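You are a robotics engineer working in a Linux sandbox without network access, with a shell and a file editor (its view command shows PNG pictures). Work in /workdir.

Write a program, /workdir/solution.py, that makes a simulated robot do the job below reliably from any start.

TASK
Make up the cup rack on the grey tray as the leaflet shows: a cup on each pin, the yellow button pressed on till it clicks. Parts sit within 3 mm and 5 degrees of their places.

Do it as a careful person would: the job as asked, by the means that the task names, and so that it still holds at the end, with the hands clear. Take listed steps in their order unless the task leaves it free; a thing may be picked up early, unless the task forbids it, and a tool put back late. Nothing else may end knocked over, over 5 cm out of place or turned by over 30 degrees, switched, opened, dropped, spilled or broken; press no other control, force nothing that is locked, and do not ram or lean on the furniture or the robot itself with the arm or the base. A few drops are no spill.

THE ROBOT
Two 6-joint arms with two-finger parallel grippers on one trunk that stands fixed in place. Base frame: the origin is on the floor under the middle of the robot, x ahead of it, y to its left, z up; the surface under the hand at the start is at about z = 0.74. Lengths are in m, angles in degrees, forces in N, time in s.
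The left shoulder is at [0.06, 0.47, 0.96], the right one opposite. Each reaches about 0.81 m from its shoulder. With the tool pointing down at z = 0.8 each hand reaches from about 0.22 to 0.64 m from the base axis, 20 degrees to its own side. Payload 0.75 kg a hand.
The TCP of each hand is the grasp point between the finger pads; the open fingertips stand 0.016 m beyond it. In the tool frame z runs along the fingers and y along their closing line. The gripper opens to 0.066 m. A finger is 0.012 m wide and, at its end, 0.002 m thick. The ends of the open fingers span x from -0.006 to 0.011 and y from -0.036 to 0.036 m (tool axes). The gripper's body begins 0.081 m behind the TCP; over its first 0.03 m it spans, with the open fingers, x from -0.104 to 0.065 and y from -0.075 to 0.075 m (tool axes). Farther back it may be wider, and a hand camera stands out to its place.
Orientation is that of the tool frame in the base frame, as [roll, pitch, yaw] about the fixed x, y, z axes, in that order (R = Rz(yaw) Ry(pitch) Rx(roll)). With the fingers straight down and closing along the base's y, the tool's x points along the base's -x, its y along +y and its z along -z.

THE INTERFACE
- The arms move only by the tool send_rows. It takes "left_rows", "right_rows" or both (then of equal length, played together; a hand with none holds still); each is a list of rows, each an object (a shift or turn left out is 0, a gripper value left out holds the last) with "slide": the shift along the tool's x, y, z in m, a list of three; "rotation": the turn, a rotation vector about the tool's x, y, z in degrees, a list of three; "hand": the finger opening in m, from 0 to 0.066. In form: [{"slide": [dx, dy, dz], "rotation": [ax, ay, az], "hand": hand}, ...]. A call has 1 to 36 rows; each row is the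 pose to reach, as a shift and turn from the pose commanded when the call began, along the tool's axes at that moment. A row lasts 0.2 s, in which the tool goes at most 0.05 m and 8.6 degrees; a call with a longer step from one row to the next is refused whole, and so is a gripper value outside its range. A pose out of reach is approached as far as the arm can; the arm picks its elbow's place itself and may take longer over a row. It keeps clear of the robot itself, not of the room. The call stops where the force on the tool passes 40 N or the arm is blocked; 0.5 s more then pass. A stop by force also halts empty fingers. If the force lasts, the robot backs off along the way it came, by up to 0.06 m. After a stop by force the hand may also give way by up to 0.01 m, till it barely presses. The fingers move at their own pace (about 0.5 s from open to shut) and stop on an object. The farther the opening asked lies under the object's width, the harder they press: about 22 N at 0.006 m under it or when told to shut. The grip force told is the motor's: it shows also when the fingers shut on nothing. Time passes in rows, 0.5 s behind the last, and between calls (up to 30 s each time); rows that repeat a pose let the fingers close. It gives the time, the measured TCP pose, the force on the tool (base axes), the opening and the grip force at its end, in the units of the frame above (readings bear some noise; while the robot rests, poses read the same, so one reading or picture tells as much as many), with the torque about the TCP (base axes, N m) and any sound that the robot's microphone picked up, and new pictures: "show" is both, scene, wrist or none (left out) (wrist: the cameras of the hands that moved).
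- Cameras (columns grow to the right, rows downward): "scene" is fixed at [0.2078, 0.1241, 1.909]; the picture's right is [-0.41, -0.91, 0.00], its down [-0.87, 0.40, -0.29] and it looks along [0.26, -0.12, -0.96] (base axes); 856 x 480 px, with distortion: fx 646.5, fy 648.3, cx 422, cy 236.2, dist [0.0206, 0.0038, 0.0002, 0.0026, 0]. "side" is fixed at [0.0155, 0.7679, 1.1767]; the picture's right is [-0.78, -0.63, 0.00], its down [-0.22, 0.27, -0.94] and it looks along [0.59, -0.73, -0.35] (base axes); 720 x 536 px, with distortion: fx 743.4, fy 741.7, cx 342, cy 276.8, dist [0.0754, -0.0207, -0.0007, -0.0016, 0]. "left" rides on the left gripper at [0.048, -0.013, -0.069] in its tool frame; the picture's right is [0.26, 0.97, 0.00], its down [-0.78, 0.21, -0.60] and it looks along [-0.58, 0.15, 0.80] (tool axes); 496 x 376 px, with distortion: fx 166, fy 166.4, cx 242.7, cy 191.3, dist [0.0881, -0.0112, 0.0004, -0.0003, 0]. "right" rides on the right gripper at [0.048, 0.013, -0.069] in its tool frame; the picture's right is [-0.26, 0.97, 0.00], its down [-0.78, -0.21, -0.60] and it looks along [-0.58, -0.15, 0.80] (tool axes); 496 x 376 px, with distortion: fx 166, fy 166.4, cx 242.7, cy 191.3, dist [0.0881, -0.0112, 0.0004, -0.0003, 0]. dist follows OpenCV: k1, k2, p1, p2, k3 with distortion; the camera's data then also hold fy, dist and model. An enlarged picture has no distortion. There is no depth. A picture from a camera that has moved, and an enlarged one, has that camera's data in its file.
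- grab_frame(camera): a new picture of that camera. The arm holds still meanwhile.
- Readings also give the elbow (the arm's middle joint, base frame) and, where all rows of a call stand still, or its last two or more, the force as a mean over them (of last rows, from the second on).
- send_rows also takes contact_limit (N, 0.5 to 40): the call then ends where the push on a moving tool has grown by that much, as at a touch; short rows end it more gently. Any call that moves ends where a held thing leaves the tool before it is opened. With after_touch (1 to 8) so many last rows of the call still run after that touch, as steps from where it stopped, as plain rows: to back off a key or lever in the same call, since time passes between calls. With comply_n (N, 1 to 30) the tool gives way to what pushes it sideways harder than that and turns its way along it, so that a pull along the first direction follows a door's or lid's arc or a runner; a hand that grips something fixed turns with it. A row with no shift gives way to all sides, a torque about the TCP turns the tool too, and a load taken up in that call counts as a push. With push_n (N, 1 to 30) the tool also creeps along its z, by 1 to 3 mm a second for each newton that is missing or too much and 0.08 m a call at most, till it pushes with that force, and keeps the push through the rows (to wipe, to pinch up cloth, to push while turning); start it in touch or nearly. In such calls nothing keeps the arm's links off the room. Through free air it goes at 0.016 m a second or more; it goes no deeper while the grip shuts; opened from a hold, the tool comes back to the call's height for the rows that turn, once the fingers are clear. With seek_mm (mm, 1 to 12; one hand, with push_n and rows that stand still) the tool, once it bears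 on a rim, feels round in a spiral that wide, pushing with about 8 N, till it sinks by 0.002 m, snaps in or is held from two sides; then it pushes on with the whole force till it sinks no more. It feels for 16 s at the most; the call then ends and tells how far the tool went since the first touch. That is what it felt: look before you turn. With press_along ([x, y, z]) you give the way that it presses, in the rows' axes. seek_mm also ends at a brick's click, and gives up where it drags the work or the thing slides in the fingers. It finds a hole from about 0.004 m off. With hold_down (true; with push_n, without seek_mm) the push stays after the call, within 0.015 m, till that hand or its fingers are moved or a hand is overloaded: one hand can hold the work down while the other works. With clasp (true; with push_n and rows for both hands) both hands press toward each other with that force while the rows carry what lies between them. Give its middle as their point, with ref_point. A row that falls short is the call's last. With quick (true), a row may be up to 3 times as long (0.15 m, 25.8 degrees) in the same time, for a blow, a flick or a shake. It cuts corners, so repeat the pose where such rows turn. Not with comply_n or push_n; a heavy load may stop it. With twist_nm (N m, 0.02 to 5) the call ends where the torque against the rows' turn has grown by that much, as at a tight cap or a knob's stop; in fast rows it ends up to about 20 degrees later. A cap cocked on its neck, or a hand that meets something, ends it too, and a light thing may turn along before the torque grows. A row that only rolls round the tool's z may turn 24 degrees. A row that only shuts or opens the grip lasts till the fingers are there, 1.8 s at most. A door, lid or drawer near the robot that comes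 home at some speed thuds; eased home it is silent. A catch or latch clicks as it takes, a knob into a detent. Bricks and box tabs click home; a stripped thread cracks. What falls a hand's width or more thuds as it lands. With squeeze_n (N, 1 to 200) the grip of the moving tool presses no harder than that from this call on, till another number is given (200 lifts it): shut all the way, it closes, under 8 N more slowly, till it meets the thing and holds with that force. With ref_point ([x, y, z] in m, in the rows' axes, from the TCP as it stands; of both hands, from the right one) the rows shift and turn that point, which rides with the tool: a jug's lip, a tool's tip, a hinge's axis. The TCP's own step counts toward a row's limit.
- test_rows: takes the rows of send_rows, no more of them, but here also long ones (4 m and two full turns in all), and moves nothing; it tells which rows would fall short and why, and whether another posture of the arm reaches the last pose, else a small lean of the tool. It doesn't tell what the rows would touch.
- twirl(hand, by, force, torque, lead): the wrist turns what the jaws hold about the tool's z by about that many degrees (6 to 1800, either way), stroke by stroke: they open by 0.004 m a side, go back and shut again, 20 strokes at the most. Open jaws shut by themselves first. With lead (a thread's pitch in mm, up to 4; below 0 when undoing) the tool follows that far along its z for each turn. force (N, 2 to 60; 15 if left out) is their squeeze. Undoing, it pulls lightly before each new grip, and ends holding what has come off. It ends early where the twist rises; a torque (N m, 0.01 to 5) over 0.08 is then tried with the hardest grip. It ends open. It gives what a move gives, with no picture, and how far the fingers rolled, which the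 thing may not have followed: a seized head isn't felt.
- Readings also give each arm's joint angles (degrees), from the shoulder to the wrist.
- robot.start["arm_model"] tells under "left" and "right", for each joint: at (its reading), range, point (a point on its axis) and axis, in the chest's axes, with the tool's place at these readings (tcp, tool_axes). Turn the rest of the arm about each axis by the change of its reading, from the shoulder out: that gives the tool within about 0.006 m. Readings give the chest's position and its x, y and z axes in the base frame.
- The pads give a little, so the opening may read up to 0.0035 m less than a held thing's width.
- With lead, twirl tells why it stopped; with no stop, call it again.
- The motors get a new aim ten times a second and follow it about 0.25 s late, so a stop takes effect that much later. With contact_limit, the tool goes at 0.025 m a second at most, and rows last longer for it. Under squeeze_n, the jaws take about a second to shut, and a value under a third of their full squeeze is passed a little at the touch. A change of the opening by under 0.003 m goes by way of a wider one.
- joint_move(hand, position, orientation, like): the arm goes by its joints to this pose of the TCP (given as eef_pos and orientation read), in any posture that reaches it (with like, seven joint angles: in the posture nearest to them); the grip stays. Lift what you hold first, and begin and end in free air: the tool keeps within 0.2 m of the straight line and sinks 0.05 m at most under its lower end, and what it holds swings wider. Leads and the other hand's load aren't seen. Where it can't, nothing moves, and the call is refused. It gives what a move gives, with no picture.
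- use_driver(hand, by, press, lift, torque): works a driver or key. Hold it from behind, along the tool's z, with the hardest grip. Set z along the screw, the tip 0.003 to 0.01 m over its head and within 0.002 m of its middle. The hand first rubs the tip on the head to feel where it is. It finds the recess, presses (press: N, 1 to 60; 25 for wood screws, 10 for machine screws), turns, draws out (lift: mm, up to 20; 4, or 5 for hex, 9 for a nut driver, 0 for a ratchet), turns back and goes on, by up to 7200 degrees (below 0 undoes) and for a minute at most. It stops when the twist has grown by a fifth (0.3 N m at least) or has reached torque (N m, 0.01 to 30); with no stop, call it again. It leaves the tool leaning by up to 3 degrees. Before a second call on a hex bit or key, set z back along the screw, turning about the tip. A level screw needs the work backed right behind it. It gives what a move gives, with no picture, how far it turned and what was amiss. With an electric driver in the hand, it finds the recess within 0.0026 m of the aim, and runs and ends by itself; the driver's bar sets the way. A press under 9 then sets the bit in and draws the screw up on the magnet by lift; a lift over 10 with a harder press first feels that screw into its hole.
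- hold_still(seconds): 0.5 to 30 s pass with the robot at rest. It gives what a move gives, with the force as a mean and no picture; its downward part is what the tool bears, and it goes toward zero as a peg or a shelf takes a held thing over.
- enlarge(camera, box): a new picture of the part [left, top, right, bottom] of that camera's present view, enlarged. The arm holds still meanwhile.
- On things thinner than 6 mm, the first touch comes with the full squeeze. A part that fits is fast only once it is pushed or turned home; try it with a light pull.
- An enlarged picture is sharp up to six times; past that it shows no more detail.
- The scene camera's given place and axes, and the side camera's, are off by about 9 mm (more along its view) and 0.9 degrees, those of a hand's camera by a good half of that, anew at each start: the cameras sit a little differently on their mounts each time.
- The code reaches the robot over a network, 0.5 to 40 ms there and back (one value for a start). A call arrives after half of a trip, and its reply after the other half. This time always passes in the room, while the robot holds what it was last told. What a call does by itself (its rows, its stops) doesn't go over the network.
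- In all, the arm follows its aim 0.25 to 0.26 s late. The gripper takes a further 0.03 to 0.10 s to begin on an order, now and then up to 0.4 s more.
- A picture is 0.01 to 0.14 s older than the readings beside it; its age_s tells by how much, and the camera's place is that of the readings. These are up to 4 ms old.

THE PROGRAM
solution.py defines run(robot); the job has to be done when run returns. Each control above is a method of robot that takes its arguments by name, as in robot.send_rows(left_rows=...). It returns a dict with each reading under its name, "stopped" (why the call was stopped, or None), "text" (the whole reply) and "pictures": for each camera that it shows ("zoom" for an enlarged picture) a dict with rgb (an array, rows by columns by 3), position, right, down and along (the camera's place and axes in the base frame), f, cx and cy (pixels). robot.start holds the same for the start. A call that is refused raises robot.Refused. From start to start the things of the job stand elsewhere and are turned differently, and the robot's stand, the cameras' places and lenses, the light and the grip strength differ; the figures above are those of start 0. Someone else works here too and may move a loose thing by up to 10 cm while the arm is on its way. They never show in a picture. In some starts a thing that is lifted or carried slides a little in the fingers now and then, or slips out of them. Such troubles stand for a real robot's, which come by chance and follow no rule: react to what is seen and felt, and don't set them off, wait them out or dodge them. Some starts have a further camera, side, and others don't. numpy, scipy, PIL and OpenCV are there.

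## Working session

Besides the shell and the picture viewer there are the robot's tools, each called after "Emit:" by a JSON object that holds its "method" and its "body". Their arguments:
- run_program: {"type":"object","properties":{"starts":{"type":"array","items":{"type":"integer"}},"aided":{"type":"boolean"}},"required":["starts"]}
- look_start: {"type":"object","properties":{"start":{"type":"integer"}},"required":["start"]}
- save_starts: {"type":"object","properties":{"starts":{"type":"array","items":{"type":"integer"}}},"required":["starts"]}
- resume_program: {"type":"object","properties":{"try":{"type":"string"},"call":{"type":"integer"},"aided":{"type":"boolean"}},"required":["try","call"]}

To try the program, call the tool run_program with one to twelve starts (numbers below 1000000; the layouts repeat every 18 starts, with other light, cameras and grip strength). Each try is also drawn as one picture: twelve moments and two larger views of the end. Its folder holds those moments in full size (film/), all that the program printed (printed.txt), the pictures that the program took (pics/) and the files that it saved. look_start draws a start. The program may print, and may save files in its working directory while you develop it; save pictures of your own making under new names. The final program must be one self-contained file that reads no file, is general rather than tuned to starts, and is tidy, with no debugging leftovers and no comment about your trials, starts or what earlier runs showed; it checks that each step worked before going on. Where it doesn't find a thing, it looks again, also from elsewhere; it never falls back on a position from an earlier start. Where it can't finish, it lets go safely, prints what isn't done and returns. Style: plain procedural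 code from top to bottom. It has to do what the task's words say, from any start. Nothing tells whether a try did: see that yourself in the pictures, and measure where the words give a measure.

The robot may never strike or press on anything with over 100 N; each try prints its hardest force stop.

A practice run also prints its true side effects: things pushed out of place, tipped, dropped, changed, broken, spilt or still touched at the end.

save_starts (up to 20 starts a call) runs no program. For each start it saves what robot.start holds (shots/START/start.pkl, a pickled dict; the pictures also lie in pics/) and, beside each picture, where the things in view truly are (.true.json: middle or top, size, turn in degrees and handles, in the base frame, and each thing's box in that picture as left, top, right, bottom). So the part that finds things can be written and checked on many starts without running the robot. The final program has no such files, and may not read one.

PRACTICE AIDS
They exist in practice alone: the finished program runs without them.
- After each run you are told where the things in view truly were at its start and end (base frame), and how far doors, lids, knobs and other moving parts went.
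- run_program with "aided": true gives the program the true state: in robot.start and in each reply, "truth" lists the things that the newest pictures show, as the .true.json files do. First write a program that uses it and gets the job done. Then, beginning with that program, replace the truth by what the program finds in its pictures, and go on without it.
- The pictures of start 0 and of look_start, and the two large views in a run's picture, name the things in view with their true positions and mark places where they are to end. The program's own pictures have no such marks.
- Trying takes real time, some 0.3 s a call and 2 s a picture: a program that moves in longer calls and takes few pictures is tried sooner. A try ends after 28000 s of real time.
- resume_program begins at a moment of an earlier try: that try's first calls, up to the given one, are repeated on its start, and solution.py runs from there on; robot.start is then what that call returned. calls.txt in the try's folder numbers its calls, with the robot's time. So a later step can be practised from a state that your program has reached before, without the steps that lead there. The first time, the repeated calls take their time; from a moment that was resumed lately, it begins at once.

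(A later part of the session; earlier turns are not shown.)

```bash
cd /workdir && cat src/e_look.py src/g_plan.py
```

```text
# ---------------------------------------------------------------- looking with a hand's camera

NOWHERE = pose((0, 0, -9))


def zoomed(robot, camera, view, points, least=2.0, most=3.0):
    """An enlarged view of the part of a view in which the given points of the room lie."""
    pixels = project(view, carry(inverse(where(view["camera"])), points))
    pixels = np.clip(pixels, 0, view["size"])
    half = view["size"] / np.clip((view["size"] / (np.ptp(pixels, axis=0) + 16)).min(), least, most) / 2
    middle = np.clip((pixels.min(0) + pixels.max(0)) / 2, half, view["size"] - half)
    corners = [int(round(value)) for value in (*(middle - half), *(middle + half))]
    return make_view(take(robot.enlarge(camera=camera, box=corners))["pictures"]["zoom"], view["camera"])


def hand_views(robot, hand, points=None):
    views = [make_view(take(robot.grab_frame(camera=hand))["pictures"][hand], hand + " camera")]
    if points is not None:
        views.append(zoomed(robot, hand, views[0], points))
    return views


def fit_camera_to_fingers(view, hand):
    """Finds how the camera sits on the hand from the outline of the open fingers."""
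    fingers = [hand + "+", hand + "-"]
    view = dict(view, image=np.maximum(view["image"], np.percentile(view["image"], 24, axis=(0, 1)).astype(np.float32)))
    return overall(locate([view], fingers, {hand + " camera": slack(4.5, 0.4)}, 0.93, 4, 10000)[0])


def lost(name):
    """A thing whose place isn't known is kept far under the floor."""
    return where(name)[2, 3] < 0


def standing():
    """The things whose place is known, that are not part of the robot and not in a hand."""
    return [name for name in BODIES if BODIES[name]["kind"] in SHAPES and lineage(name)[-1] not in HANDS and not lost(name)]


def fallen(name):
    return BODIES[name]["kind"] in ROUND and tilt(where(name)) > 20


def middle_of(name):
    """The frame in the middle of a round part: z along its axis, y level."""
    frame = where(name)
    return pose(carry(frame, PARTS[BODIES[name]["kind"]]["top"] / 2 * MM * UP),
                turn("ZY", heading(frame[:3, 2]), tilt(frame)))


def looseness(name, give):
    """The slack of a thing that may have shifted by so many mm; a part on its side may also have swung or tipped."""
    if fallen(name) and tilt(where(name)) < 160:
        return slack_about(name, middle_of(name), slack((0.3 * give, give, give), (give, 0.5 * give, 0)))
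    return slack((give, give, 0), (0, 0, 0.35 * give * (BODIES[name]["kind"] not in ROUND)))


def in_sight(view):
    """The parts that a view should show well enough to go by, each with the slack that it has."""
    slacks = {}
    for name in standing():
        if name not in ("leaflet", "stand") and samples(view, name)[:, 15].sum() > 6:
            slacks[name] = looseness(name, 0.3 if BODIES[name]["parent"] else 0.8 if name == "tray" else 1.5)
    return slacks


def sight(hand, views, stray=None, spread=None):
    """Finds the hand's true pose among the things around it; a stray one may be off by `spread`.

    Gives how well each thing matched, or nothing where the hand wasn't found.
    """
    arm, slacks = ARMS[hand], in_sight(views[0])
    if sum(samples(view, name)[:, 15].sum() for view in views for name in slacks) < 60:
        return {}
    before = {name: BODIES[name]["pose"] for name in [hand, *slacks]}
    if stray in slacks:
        slacks[stray] = spread
    for doubt in (arm["doubt"], arm["doubt"] + arm["first doubt"]):
        free = {hand: hand_slack(hand, doubt) + slack(0.3, 0.08), **slacks}
        wide = np.trace(free[hand][:3, :3]) > (9 * MM) ** 2
        matches, left = locate(views, list(slacks), free, *((0.85, 4, 16000) if wide else (0.7, 2, 3000)), stray)
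        worst = min(matches, key=lambda name: matches[name][1] - 0.3 * (name == stray))
        rest = {name: match for name, match in matches.items() if name != worst}
        if overall(matches) > 0.6 or overall(rest) > 0.68 and sum(shown for shown, _ in rest.values()) > 60:
            arm["doubt"] = doubt
            learn(hand, where(hand), left + slack(0.2, 0.05))
            if matches[worst][1] < 0.45:
                BODIES[worst]["pose"] = before[worst]
            return matches
        for name in before:
            BODIES[name]["pose"] = before[name]
    return {}


# ---------------------------------------------------------------- keeping clear, and choosing grips

def skin(solids, spacing):
    """Points all over the faces of some solids."""
    points = []
    for part in solids:
        for triangle in part["corners"][ConvexHull(part["corners"]).simplices]:
            count = int(2 * length(triangle - np.roll(triangle, 1, 0)).max() / spacing) + 1
            mix = [(a, b, count - a - b) for a in range(count + 1) for b in range(count + 1 - a)]
            points.append(np.array(mix) / count @ triangle)
    points = np.vstack([part["corners"] for part in solids] + points)
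    return points[np.unique(np.round(points / spacing), axis=0, return_index=True)[1]]


SKINS = {kind: skin(SHAPES[kind]["solids"], (14 if kind in (*HANDS, "forearm") else 8) * MM)
         for kind in ("left", "right", "forearm", "finger+", "finger-", "bar", "pin", "cup", "button")}


def gap(points, spare=(), reach=0.05):
    """For each set of points, how far it is from the nearest standing thing."""
    flat = points.reshape(-1, 3).astype(np.float32)
    least = np.minimum(4 * (flat[:, 2] - TABLE), reach)
    low = np.flatnonzero(flat[:, 2] < TABLE + 0.33)
    x, y, z = flat[low].T.copy()
    for name in standing():
        if name in spare:
            continue
        frame, solids = where(name), SHAPES[BODIES[name]["kind"]]["solids"]
        corners = carry(frame, np.vstack([part["corners"] for part in solids]))
        start, end = corners.min(0) - reach, corners.max(0) + reach
        near = low[(z < end[2]) & (x > start[0]) & (x < end[0]) & (y > start[1]) & (y < end[1])]
        local = carry(inverse(frame), flat[near])
        for part in solids if len(near) else ():
            least[near] = np.minimum(least[near], (local @ part["planes"][:, :3].T + part["planes"][:, 3]).max(1))
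    return least.reshape(points.shape[:-1]).min(-1)


def clearance(hand, joints, width, spare=()):
    """For each set of joint angles, the room that arm, hand and load have; the fingers may touch `spare`."""
    frames = true_pose(hand, joints)
    forearms = frames @ pose(-HAND_LENGTH * UP, turn("ZY", -joints[..., 5], -joints[..., 4]))
    near = [SKINS["finger+"] + (0, width / 2, 0), SKINS["finger-"] - (0, width / 2, 0)]
    load = ARMS[hand]["holds"]
    if load and load not in spare:
        near.append(carry(BODIES[load]["pose"], SKINS[BODIES[load]["kind"]]))
    body = np.minimum(gap(carry(frames, SKINS[hand])), gap(carry(forearms, SKINS["forearm"])))
    return np.minimum(gap(carry(frames, np.vstack(near)), spare), np.maximum(body - 5 * MM, 0.4 * body))


def leg_costs(hand, starts, ends, width, count):
    """What straight moves of the joints cost, by their length and by how near they come to things."""
    joints = np.linspace(starts, ends, count)
    frames = true_pose(hand, joints.reshape(-1, 6)).reshape(count, -1, 4, 4)
    room = clearance(hand, joints.reshape(-1, 6), width).reshape(count, -1)
    load = ARMS[hand]["holds"]
    lowest = (frames @ BODIES[load]["pose"] if load else frames)[..., 2, 3]
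    toll = 1 + 12 * np.clip(1 - room / 0.035, 0, 2) ** 2 + 3 * np.clip((TABLE + 0.13 - lowest) / 0.05, 0, 1)
    steps = length(np.diff(frames[..., :3, 3], axis=0)) + 0.001 * np.abs(ends - starts).max(-1) / count
    least = np.minimum(np.minimum(room[0], room[-1]) - 2 * MM, 8 * MM)
    return (steps * (toll[1:] + toll[:-1]) / 2).sum(0) + 100 * (room.min(0) < least) + 100 * (room[-1] < -2 * MM)


def ways_out(hand, joints, width):
    """The cheapest few stops above and behind a pose, with what it costs to get there."""
    frame = true_pose(hand, joints)
    inward = unit((SHOULDER[hand] - frame[:3, 3]) * (1, 1, 0))
    shifts = [up * UP + back * inward + side * np.cross(UP, inward) for up in (0, 0.035, 0.075, 0.115, 0.16, 0.2)
              for back, side in ((0, 0), (0.03, 0), (0.07, 0), (0.13, 0), (0.06, 0.06), (0.06, -0.06))]
    stops = joints_for(hand, shifted(frame, np.array(shifts)))
    stops = np.vstack([joints, stops[leeway(hand, stops) > 0]])
    return stops, leg_costs(hand, np.broadcast_to(joints, stops.shape), stops, width, 9)


def travel(robot, hand, goal, width=None, anyway=False):
    """Takes the hand to a pose by a way that keeps clear of everything known, or `anyway` by the best there is."""
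    if not ARMS[hand]["aim known"]:
        renew_aim(robot, hand)
    opening = READING[hand + "_grip_width"] if width is None else max(width, READING[hand + "_grip_width"])
    start, end = ARMS[hand]["joints"], joints_for(hand, goal)
    (outs, out_costs), (ins, in_costs) = ways_out(hand, start, opening), ways_out(hand, end, opening)
    first, second = np.indices((len(outs), len(ins))).reshape(2, -1)
    known = out_costs[first] + in_costs[second]
    places = [true_pose(hand, stops)[:, :3, 3] for stops in (outs, ins)]
    span = length(places[0][first] - places[1][second])
    lower = np.minimum(places[0][first, 2], places[1][second, 2])
    tried = np.unique(np.concatenate([np.argsort(known + span - liking * lower)[:6] for liking in (0, 2, 4, 8, 30)]))
    costs = known[tried] + leg_costs(hand, outs[first[tried]], ins[second[tried]], opening, 24)
    best = tried[costs.argmin()]
    if costs.min() > 100 and not anyway:
        return False
    return follow(robot, hand, [outs[first[best]], ins[second[best]], end], width=width)


def park(robot, hand):
    side = np.sign(SHOULDER[hand][1])
    goal = pose(SHOULDER[hand] + (0.09, 0.3 * side, 0.11), tool_axes(73 * side, 10))
    return length(where(hand)[:3, 3] - goal[:3, 3]) < 0.05 or any(travel(robot, hand, goal, None, True) for _ in range(3))


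# For each kind of part, in the leaflet's order and in mm: its width and height, the heights at which it
# may be held (the best first), the opening to come with, how far out the pads meet its axis, how far it is
# lifted before it is carried off, how deep it goes into its seat and how well it has to be centred for
# that; in N what the hand bears while it carries the part and once that rests in its seat; and the tilt
# of its axis when it lies on its side.
FIGURES = ("width", "top", "holds", "opening", "pad", "lift", "depth", "within", "weight", "rests", "lies")
PARTS = {"bar": dict(zip(FIGURES, (40, 18, (10,), 56, 15, 32, 22, 1.5, 6.5, 5, 90))),
         "button": dict(zip(FIGURES, (26, 16, (10, 6), 46, 13, 40, 9, 0.7, 0, 0, 90))),
         "pin": dict(zip(FIGURES, (16, 143, (88, 100, 112, 122), 36, 9, 50, 17, 0.6, 0.6, -1, 95.6))),
         "cup": dict(zip(FIGURES, (40, 88, (56, 76, 37), 58, 9, 40, 85, 1.0, 0.3, -2, 92)))}
SETBACKS = Counter()


def pad(kind):
    """The point between the fingers that is brought to a part's axis."""
    return pose(np.array([3.4, 0, PARTS[kind]["pad"]]) * MM)


def grip_pose(kind, axes, height):
    """The hand's pose in the frame of a part."""
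    return pose(height * MM * UP, axes) @ inverse(pad(kind))


def stand_off(kind, height):
    """The hand's step back along its fingers to where it is well clear of a part."""
    return pose((0, 0, -(PARTS[kind]["top"] - height + 38) * MM))


def reach_costs(hand, frames):
    joints = joints_for(hand, frames)
    room = leeway(hand, joints)
    return np.where(room > 0, 3 * np.exp(-room / 4) + np.clip(np.abs(joints[..., 3]) - 30, 0, None) / 40, np.inf)


def station_costs(hand, kind, frames, height, rise, spare, most=6):
    """What it costs to have the hand at each pose, with the way in along the fingers and the way up."""
    ways = np.stack([frames, frames @ stand_off(kind, height), raised(frames, rise)])
    costs = reach_costs(hand, ways).max(0)
    order = np.argsort(costs)
    chosen = order[np.isfinite(costs[order])][:most]
    out = np.full(len(frames), np.inf)
    if len(chosen):
        ways = np.concatenate([ways, [frames @ twist(untwist(stand_off(kind, height)) / 2)]])[:, chosen]
        room = clearance(hand, joints_for(hand, ways).reshape(-1, 6), PARTS[kind]["opening"] * MM, spare)
        room = room.reshape(4, -1).min(0)
        out[chosen] = np.where(room > 1.5 * MM, costs[chosen] + 6 * np.exp(-room / (5 * MM)), np.inf)
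    return out


def facing(grip):
    """The direction, in a part's frame, in which a grip points across the part's axis."""
    return heading(grip[:3, 2] - 0.3 * grip[:3, 0])


def round_station(hand, name, frame, rise, grip):
    """The best turn of a grip about a round part's axis for holding the part at a pose, with its cost."""
    kind = BODIES[name]["kind"]
    offsets = np.array([0, 3, -3, 7, -7, 13, -13, 21, -21, 32, -32, 45, -45, 60, -60, 78, -78])
    easiest = 0.1 * unit((frame[:3, 3] - SHOULDER[hand]) * (1, 1, 0)) - UP * (20 < tilt(frame) < 160)
    grips = pose(axes=turn("z", heading(easiest @ frame[:3, :3]) - facing(grip) + offsets)) @ grip
    before = dict(BODIES[name])
    attach(name, None, frame)
    costs = station_costs(hand, kind, frame @ grips, (grip @ pad(kind))[2, 3] / MM, rise, [name], len(offsets))
    BODIES[name].update(before)
    costs += np.abs(offsets) / 100
    return costs.min(), grips[costs.argmin()]


def round_options(kind, ends):
    """The leans of the fingers against a part's axis that suit both its poses, and the heights; the easiest first.

    At a lean below zero the camera is on the other side of the fingers. That serves for fallen parts.
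    """
    tilts, options = np.array([tilt(frame) for frame in ends]), []
    for lean in (5, 12, 20, 27, 33, 37, 41, 44, 47, 51, *range(55, 180, 6)):
        slants = np.abs(lean - tilts)
        cost = (np.abs(slants - 20) / 50 + np.clip(slants - 33, 0, None) / 8).sum()
        for sign in (1, -1) if tilts.max() > 20 else (1,):
            options += [(cost + 0.4 * rank + (sign < 0), sign * lean, height, tuple(slants))
                        for rank, height in enumerate(PARTS[kind]["holds"]) if slants.max() < 56]
    return sorted(options)


def seat_pose(seat):
    """A seat is a body, or None for the table, and a pose in that body's frame."""
    parent, local = seat
    return local if parent is None else where(parent) @ local


def depth_of(kind, seat):
    """How far a part goes down into or onto a seat."""
    return PARTS[kind]["depth"] * MM if seat[0] else 0


def in_range(hand, frame, slant):
    return length((frame[:3, 3] - SHOULDER[hand])[:2]) < 0.61 + 0.21 * np.sin(np.radians(slant))


def plan_round(name, origin, seats, tolls=None):
    """The cheapest way for one hand to take a round part from a pose to one of some seats, which may each cost a toll."""
    kind, best = BODIES[name]["kind"], {"cost": np.inf}
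    goals = sorted(zip(tolls or [0] * len(seats), map(seat_pose, seats), seats), key=itemgetter(0))
    for base, lean, height, slants in round_options(kind, (origin, goals[0][1])) if goals else ():
        grip = grip_pose(kind, tool_axes(0, lean), height)
        for hand in HANDS:
            cost = base + SETBACKS[name, hand] + 2 * SETBACKS[name, hand, lean]
            near = [goal for goal in goals if in_range(hand, goal[1], slants[1]) and cost + goal[0] < best["cost"] - 0.3]
            if not near or not in_range(hand, origin, slants[0]):
                continue
            take_cost, take_grip = round_station(hand, name, origin, PARTS[kind]["lift"] * MM, grip)
            for toll, frame, seat in near:
                if cost + take_cost + toll < best["cost"] - 0.2:
                    put_cost, hold = round_station(hand, name, frame, depth_of(kind, seat) + 20 * MM, grip)
                    if cost + take_cost + toll + put_cost < best["cost"]:
                        best = {"cost": cost + take_cost + toll + put_cost, "hand": hand, "name": name, "seat": seat,
                                "height": height, "lean": lean, "grip": take_grip, "hold": hold}
    return best


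# At long reach the bar is as much as a shoulder can raise. So the hand may close on it a little
# askew, and it tips the bar onto its near edge, which brings the arm in, before it takes the weight.

SIDES, LEANS = (values.ravel() for values in np.meshgrid((90, -90), (10, 20, 28, 35, 40, 45)))
SKEWS, ROLLS = (values.ravel() for values in np.meshgrid((-4, 0, 4), np.arange(-12, 13, 4)))
TIPS = np.arange(-36, 37, 6)
BAR_HOLDS = grip_pose("bar", tool_axes(SIDES, LEANS), 10)
BAR_GRIPS = pose(10 * MM * UP, turn("zy", SKEWS, ROLLS)) @ pose(-10 * MM * UP) @ BAR_HOLDS[:, None]
BAR_EDGES = np.sign(TIPS)[:, None] * (20 * MM, 0, 0)
BAR_TIPS = pose(BAR_EDGES, turn("y", TIPS)) @ pose(-BAR_EDGES)
HOLD_COSTS = np.abs(LEANS - 20) / 25 + np.clip(LEANS - 35, 0, None) / 5
GRIP_COSTS = SKEWS ** 2 / 16 + ROLLS ** 2 / 50
TIP_COSTS = TIPS ** 2 / 900


def strain_costs(hand, frames):
    """What it costs to bear the bar at each pose, by its moment and the arm's about the shoulder."""
    elbow, wrist, tool = arm_chain(hand, joints_for(hand, frames))
    moment = sum(weight * length((point - SHOULDER[hand])[..., :2])
                 for weight, point in ((8.5, elbow), (7.9, wrist), (11, tool[..., :3, 3])))
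    return reach_costs(hand, frames) + np.exp((moment - 13.1) / 0.35)


def rough_bar_costs(hand, origins, goal):
    """For each origin and hold, what carrying the bar would cost with nothing in the way."""
    origins = origins[..., None, None, :, :]
    return (HOLD_COSTS + strain_costs(hand, raised(goal, 0.035) @ BAR_HOLDS)
            + (GRIP_COSTS + reach_costs(hand, origins @ BAR_GRIPS)).min(-1)
            + (TIP_COSTS + strain_costs(hand, origins @ BAR_TIPS @ BAR_HOLDS[:, None])).min(-1))


def bar_station(hand, frame, grips, rise):
    before = dict(BODIES["bar"])
    attach("bar", None, frame)
    costs = station_costs(hand, "bar", frame @ grips, 10, rise, ["bar"], 8)
    BODIES["bar"].update(before)
    return costs


def plan_bar(origin, goal):
    """The cheapest way for one hand to carry the bar from one pose to another."""
    best = {"cost": np.inf}
    options = [(cost + SETBACKS["bar", hand, LEANS[k]], hand, k)
               for hand in HANDS for k, cost in enumerate(rough_bar_costs(hand, origin, goal))]
    for cost, hand, k in sorted(options)[:6]:
        if cost >= best["cost"]:
            break
        hold, tipped = BAR_HOLDS[k], origin @ BAR_TIPS @ BAR_HOLDS[k]
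        room = clearance(hand, joints_for(hand, tipped), 0.04, ["bar"])
        tips = np.where(room > 2 * MM, TIP_COSTS + strain_costs(hand, tipped) + 6 * np.exp(-room / (5 * MM)), np.inf)
        grips = GRIP_COSTS + bar_station(hand, origin, BAR_GRIPS[k], 0)
        cost = (HOLD_COSTS[k] + tips.min() + grips.min() + strain_costs(hand, raised(goal, 0.035) @ hold)
                + bar_station(hand, goal, hold[None], 0.035)[0] + SETBACKS["bar", hand, LEANS[k]])
        if cost < best["cost"]:
            best = {"cost": cost, "hand": hand, "name": "bar", "height": 10, "lean": LEANS[k], "hold": hold,
                    "grip": BAR_GRIPS[k, grips.argmin()], "tip": BAR_TIPS[tips.argmin()]}
    return best


def plan_hook(origin, end):
    """The cheapest way to have the corners of the open fingertips in two of the bar's holes at both poses."""
    side, lean, along = (values.ravel() for values in np.meshgrid((0, 180), (15, 22, 28, 34, 40), (-105, -35, 35, 105)))
    grips = pose(np.c_[0 * along, along, 0 * along + 14] * MM, tool_axes(side, lean)) @ pose((-8.3 * MM, 0, -16 * MM))
    plans = []
    for hand in HANDS:
        costs = np.abs(lean - 22) / 25 + np.abs(along) / 70 + sum(bar_station(hand, frame, grips, 0) for frame in (origin, end))
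        plans.append({"cost": costs.min(), "hand": hand, "name": "bar", "height": 10, "grip": grips[costs.argmin()]})
    return min(plans, key=lambda plan: plan["cost"])


def plan_slide(goal, limit):
    """Where to slide the bar, and how, so that it can be taken to its goal for less than the limit."""
    origin = where("bar")
    x, y, yaw = (values.ravel() for values in np.meshgrid(np.arange(-0.12, 0.05, 0.008), np.arange(-0.15, 0.16, 0.025),
                                                         np.arange(-16, 17, 4)))
    steps = np.c_[x, y, np.zeros((len(x), 3)), np.radians(yaw)]
    ways = origin @ twist(np.linspace(0.25, 1, 4)[:, None, None] * steps)
    outline = SKINS["bar"][(np.abs(SKINS["bar"][:, 2] - 0.012) < 0.004)][::2]
    room = gap(carry(ways, outline), ["bar"])
    free = (room.min(0) > min(gap(carry(origin, outline)[None], ["bar"])[0] - MM, 9 * MM)) & (room[-1] > 11 * MM)
    ends, toll = ways[-1, free], (8 * np.hypot(x, y) + np.abs(yaw) / 16 + 3 * np.exp(-room[-1] / 0.008))[free]
    rough = toll + np.min([rough_bar_costs(hand, ends, goal).min(-1) for hand in HANDS], 0)
    best = {"cost": limit}
    for k in np.argsort(rough)[:25]:
        cost = toll[k] + plan_bar(ends[k], goal)["cost"] if rough[k] < best["cost"] else np.inf
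        if cost < best["cost"]:
            plan = plan_hook(origin, ends[k])
            if np.isfinite(plan["cost"]):
                best = dict(plan, cost=cost, end=ends[k])
    return best
```

```bash
cd /workdir && cat src/h_handle.py
```

```text
# ---------------------------------------------------------------- taking and setting down

def corners_of(name, frame=None):
    corners = np.vstack([part["corners"] for part in SHAPES[BODIES[name]["kind"]]["solids"]])
    return carry(where(name) if frame is None else frame, corners)


def miss(hand, goal, point):
    """How far a point of the hand is from where it would be with the hand at the goal."""
    return carry(where(hand), point) - carry(goal, point)


def trim(robot, hand, point, target, within):
    """Brings a point of the hand sideways to a target, by small steps of the two joints that follow most finely."""
    arm, pair = ARMS[hand], np.eye(6)[[0, 4]]
    for _ in range(10):
        places = carry(true_pose(hand, arm["joints"] + np.vstack([0.01 * pair, np.zeros(6)])), [point])[:, 0, :2]
        error, rates = target[:2] - places[2], (places[:2] - places[2]) / 0.01
        if length(error) < within or not arm["aim known"]:
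            break
        step = np.clip(np.linalg.solve(rates @ rates.T + (0.6 * MM) ** 2 * np.eye(2), rates @ error), -1, 1)
        step *= np.abs(step) > (0.025, 0.07)
        way = np.r_[np.sign(step[0]) or arm["way"][0], arm["way"][1:]]
        aim = arm_joints(hand, arm["aim"]) + 0.8 * step @ pair + (way - arm["way"]) * PLAY
        send(robot, hand, arm_chain(hand, np.array([aim] * 2))[2])
        arm.update(way=way, lag=arm["lag"] + (aim_for(hand, arm["joints"], way) - aim) * pair.sum(0))


def steer(robot, hand, goal, point, within, height=2 * MM):
    """Takes the hand to a pose, with one point of it sideways within that distance of where it should be."""
    for _ in range(3):
        glide(robot, hand, goal, 0.012)
        error = miss(hand, goal, point)
        if abs(error[2]) < height and length(error[:2]) < 5 * MM:
            break
    trim(robot, hand, point, carry(goal, point), within)


def holding(hand, kind):
    return abs(READING[hand + "_grip_width"] / MM - PARTS[kind]["width"] - 1) < 6


def see_load(hand, views):
    """Finds how the held part lies in the fingers, through which it may have slid; tells whether it was found."""
    name = ARMS[hand]["holds"]
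    before, grip = BODIES[name]["pose"], where(hand) @ pad(BODIES[name]["kind"])
    near = slack_about(name, grip, slack((2, 0.6, 2), (1.5, 4, 1.5)))
    far = slack_about(name, grip, slack((5, 1, 5), (3, 10, 3)))
    best, frame = 0.46, before
    for spread, tries in ((near, 2000), (near + slack((0, 0, 18), 0), 6000), (far + slack((0, 0, 12), 0), 12000)):
        if best < 0.68:
            BODIES[name]["pose"] = before
            share = overall(locate(views, [name], {name: spread}, 0.72, 3, tries)[0])
            if share > best + 0.04:
                best, frame = share, BODIES[name]["pose"]
    BODIES[name]["pose"] = frame
    return best > 0.5


def see_part(robot, hand, name, give):
    """Looks at a standing part with a hand's camera; tells whether it is there."""
    views = hand_views(robot, hand, None if name == "bar" else corners_of(name))
    matches = sight(hand, views, name, looseness(name, give))
    return name in matches and matches[name][1] > 0.5


def approach(robot, plan, opening):
    """Brings the open hand to its planned pose on a part, looking twice; tells whether the part is there."""
    hand, name, grip = plan["hand"], plan["name"], plan["grip"]
    kind = BODIES[name]["kind"]
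    back, middle = stand_off(kind, plan["height"]), pad(kind)[:3, 3]
    if not park(robot, HANDS[hand == "left"]) or not travel(robot, hand, where(name) @ grip @ back, opening):
        return False
    if not see_part(robot, hand, name, 4):
        return False
    joints = joints_for(hand, where(name) @ grip)
    if leeway(hand, joints) < -5 or clearance(hand, joints[None], opening, [name])[0] < -MM:
        return False
    steer(robot, hand, where(name) @ grip @ twist(0.8 * untwist(back)), middle, 3 * MM, 4 * MM)
    glide(robot, hand, where(name) @ grip @ pose((0, 0, -11 * MM)))
    if not see_part(robot, hand, name, 1.5):
        glide(robot, hand, where(hand) @ back)
        return False
    steer(robot, hand, where(name) @ grip @ pose((0, 0, -6 * MM * ("end" in plan))), middle, 1.3 * MM, 1.5 * MM)
    return True


def pick(robot, plan):
    """Takes a part as planned and lifts it; gives the seat that it came from, if it is in the hand."""
    hand, name = plan["hand"], plan["name"]
    kind = BODIES[name]["kind"]
    if not approach(robot, plan, PARTS[kind]["opening"] * MM):
        return None
    resting, home = where(name), (BODIES[name]["parent"], BODIES[name]["pose"])
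    set_grip(robot, hand, 0)
    if holding(hand, kind):
        attach(name, hand)
        ARMS[hand]["holds"] = name
        start = where(hand)
        if kind == "bar":
            BODIES[name]["pose"], start = inverse(plan["hold"]), resting @ plan["tip"] @ plan["hold"]
            ARMS[hand]["bears"] = 2
            glide(robot, hand, start, free=False)
        ARMS[hand]["bears"] = PARTS[kind]["weight"]
        any(glide(robot, hand, raised(start, PARTS[kind]["lift"] * MM), 0.006) for _ in range(3))
        if holding(hand, kind):
            return home
        attach(name, home[0], resting)
    let_go(robot, hand, plan)
    return None


def slide_bar(robot, plan):
    """Draws the bar over the table with the fingertips in two of its holes."""
    hand = plan["hand"]
    if not approach(robot, plan, OPEN):
        return False
    glide(robot, hand, where("bar") @ plan["grip"], 0.005, free=False)
    ARMS[hand]["bears"] = -4
    glide(robot, hand, where("bar") @ plan["grip"], 0.005, free=False)
    attach("bar", hand)
    glide(robot, hand, plan["end"] @ plan["grip"], 0.008, free=False)
    attach("bar", None, pose((*where("bar")[:2, 3], TABLE), turn("z", heading(where("bar")[:3, 0]))))
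    ARMS[hand]["bears"] = 0
    glide(robot, hand, raised(where(hand), 0.015), 0.008, free=False)
    glide(robot, hand, where(hand) @ pose((0, 0, -0.035)))
    return see_part(robot, hand, "bar", 8)


def over_seat(hand, seat, height):
    """The hand's pose that has its load at a height over a seat."""
    return raised(seat_pose(seat), height) @ inverse(BODIES[ARMS[hand]["holds"]]["pose"])


def height_over(name, seat):
    return where(name)[2, 3] - seat_pose(seat)[2, 3]


def off_seat(name, seat):
    """How far a part is from its seat: the bar by the height of its ends, the others by their feet."""
    if name == "bar":
        return np.abs(carry(inverse(seat_pose(seat)) @ where(name), [(0, -0.17, 0), (0, 0.17, 0)])[:, 2]).max()
    return length(where(name)[:3, 3] - seat_pose(seat)[:3, 3])


def look_over(robot, hand, seat):
    """Finds the held part in the hand and the hand over the seat; tells whether the seat is there."""
    name = ARMS[hand]["holds"]
    kind = BODIES[name]["kind"]
    around = carry(seat_pose(seat), [(x, y, depth_of(kind, seat)) for x in (-0.03, 0.03) for y in (-0.03, 0.03)])
    views = hand_views(robot, hand, None if kind == "bar" else np.vstack([around, where(name)[:3, 3]]))
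    if not see_load(hand, views):
        return False
    bearers = lineage(seat[0])
    matches = sight(hand, views, bearers[-1] if bearers else None, slack((1.5, 1.5, 0), (0, 0, 0.5)))
    return not bearers or overall({name: matches.get(name, (0, 0)) for name in bearers}) > 0.5


def centre(robot, hand, seat):
    """Brings the held part, by sight, to just over the mouth of its seat; tells whether it is there."""
    name = ARMS[hand]["holds"]
    kind = BODIES[name]["kind"]
    within = PARTS[kind]["within"] * MM if seat[0] else 4 * MM
    for height, allowed in ((12 * MM, 3 * within), (4 * MM, within)):
        if not holding(hand, kind) or not look_over(robot, hand, seat):
            return False
        steer(robot, hand, over_seat(hand, seat, depth_of(kind, seat) + height), BODIES[name]["pose"][:3, 3],
              allowed, 2 * MM + height / 4)
    return True


def slip_on(robot, hand, seat):
    """Lets a cup down its pin to just over the flange, without leaning on the pin; tells whether it got there."""
    name = ARMS[hand]["holds"]
    for height in (40 * MM, 6 * MM):
        inside = (depth_of("cup", seat) - height) / 2 * UP
        steer(robot, hand, over_seat(hand, seat, height), carry(BODIES[name]["pose"], inside), MM, 6 * MM)
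        look_over(robot, hand, seat)
    trim(robot, hand, carry(BODIES[name]["pose"], inside), seat_pose(seat)[:3, 3], MM)
    return off_seat(name, seat) < 15 * MM


def set_down(robot, hand, seat):
    """Rests the held part lightly in or on its seat; tells whether it is seen to be there."""
    name = ARMS[hand]["holds"]
    kind = BODIES[name]["kind"]
    if depth_of(kind, seat) > 20 * MM:
        glide(robot, hand, over_seat(hand, seat, 4 * MM), 0.01, free=False)
    ARMS[hand]["bears"] = PARTS[kind]["rests"]
    glide(robot, hand, over_seat(hand, seat, -3 * MM), 0.003, free=False)
    look_over(robot, hand, seat)
    return off_seat(name, seat) < 6 * MM


def lower(robot, hand, seat):
    """Brings the held part down into or onto its seat; tells whether it is seen to be there."""
    name = ARMS[hand]["holds"]
    kind = BODIES[name]["kind"]
    depth, blind = depth_of(kind, seat), 0
    finish = slip_on if kind == "cup" and seat[0] else set_down
    for _ in range(6):
        if not centre(robot, hand, seat):
            blind += 1
        else:
            glide(robot, hand, over_seat(hand, seat, max(depth - 11 * MM, -2 * MM)), 0.005, free=False)
            if height_over(name, seat) < max(depth - 5 * MM, 4 * MM) and finish(robot, hand, seat) \
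                    and holding(hand, kind):
                return True
        if not holding(hand, kind):
            break
        ARMS[hand]["bears"] = PARTS[kind]["weight"]
        glide(robot, hand, raised(where(hand), depth + (14 + 20 * blind) * MM - height_over(name, seat)), 0.008)
        if blind > 1:
            break
    return False


def plumb(robot, hand, seat):
    """A pin that is let go aslant rocks back and shakes the rack; so it is first set quite upright in a light grip."""
    name = ARMS[hand]["holds"]
    set_grip(robot, hand, 0, squeeze_n=1)
    for _ in range(3):
        look_over(robot, hand, seat)
        held = carry(BODIES[name]["pose"], (inverse(BODIES[name]["pose"]) @ pad("pin"))[2, 3] * UP)
        mouth = (carry(where(name), depth_of("pin", seat) * UP) + seat_pose(seat)[:3, 3]) / 2
        if length((carry(where(hand), held) - mouth)[:2]) < 0.7 * MM:
            break
        trim(robot, hand, held, mouth, 0.45 * MM)


def press(robot, hand, seat):
    """Pushes the held button down, harder and harder, till it clicks; tells whether it did."""
    goal = shifted(where(hand), seat_pose(seat)[:3, 3] - where("button")[:3, 3] - 2 * MM * UP)
    for push in range(3, 22, 3):
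        if not clicked():
            ARMS[hand]["bears"] = -push
            glide(robot, hand, goal, 0.005, free=False)
    return clicked()


def clicked():
    return bool(SOUNDS) and SOUNDS[-1] != "pop"


def let_go(robot, hand, plan):
    """Takes the load off the arm, opens the fingers by stages, so that nothing is jolted, and backs off."""
    kind = BODIES[plan["name"]]["kind"]
    if abs(ARMS[hand]["bears"]) > 4:
        ARMS[hand]["bears"] = 0
        glide(robot, hand, where(hand), 0.008, free=False)
    if holding(hand, kind):
        set_grip(robot, hand, set_grip(robot, hand, 0, squeeze_n=1) + 4 * MM)
    set_grip(robot, hand, (PARTS[kind]["opening"] - 3) * MM, squeeze_n=200)
    ARMS[hand].update(holds=None, bears=0)
    glide(robot, hand, where(hand) @ stand_off(kind, plan["height"]), 0.012)


def spin_for(hand, seat, planned):
    """Chooses, for the way in which a round part really lies in the hand, from which side to set it down."""
    name = ARMS[hand]["holds"]
    held = inverse(BODIES[name]["pose"])
    cost, grip = round_station(hand, name, seat_pose(seat), depth_of(BODIES[name]["kind"], seat) + 20 * MM, held)
    if not np.isfinite(cost):
        grip = pose(axes=turn("z", facing(planned) - facing(held))) @ held
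    BODIES[name]["pose"] = inverse(grip)


def put(robot, hand, seat, planned):
    """Carries the held part to a seat and sets it there, still held; tells whether that worked."""
    kind = BODIES[ARMS[hand]["holds"]]["kind"]
    for _ in range(4):
        if not holding(hand, kind):
            break
        see_load(hand, hand_views(robot, hand))
        if kind in ROUND:
            spin_for(hand, seat, planned)
        if travel(robot, hand, over_seat(hand, seat, depth_of(kind, seat) + 24 * MM)):
            return lower(robot, hand, seat)
    return False


def is_seated(robot, hand, name, seat):
    """Looks whether a part that was let go lies as it should; if not, it counts as loose where it is."""
    if not seat[0]:
        see_part(robot, hand, name, 3)
        return True
    views = hand_views(robot, hand, None if name == "bar" else corners_of(name))
    matches = sight(hand, views, name, slack((1.5, 1.5, 4), (1, 1, 0.5)))
    if name in matches and matches[name][1] > 0.5 and off_seat(name, seat) > 4 * MM:
        attach(name, None)
        return False
    attach(name, seat[0], seat_pose(seat))
    return True


def move_part(robot, plan, seat):
    """Takes a part to a seat, or else back to where it came from; tells whether it got to the seat."""
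    hand, name = plan["hand"], plan["name"]
    home = pick(robot, plan)
    if not home:
        return False
    SOUNDS.clear()
    done = put(robot, hand, seat, plan["hold"]) and (name != "button" or not seat[0] or press(robot, hand, seat))
    if not done and holding(hand, BODIES[name]["kind"]):
        seat = home
        put(robot, hand, home, plan["grip"])
    if not holding(hand, BODIES[name]["kind"]):
        attach(name, None, NOWHERE)
        let_go(robot, hand, plan)
        return False
    if BODIES[name]["kind"] == "pin" and seat[0]:
        plumb(robot, hand, seat)
    attach(name, seat[0], seat_pose(seat))
    let_go(robot, hand, plan)
    return is_seated(robot, hand, name, seat) and done
```

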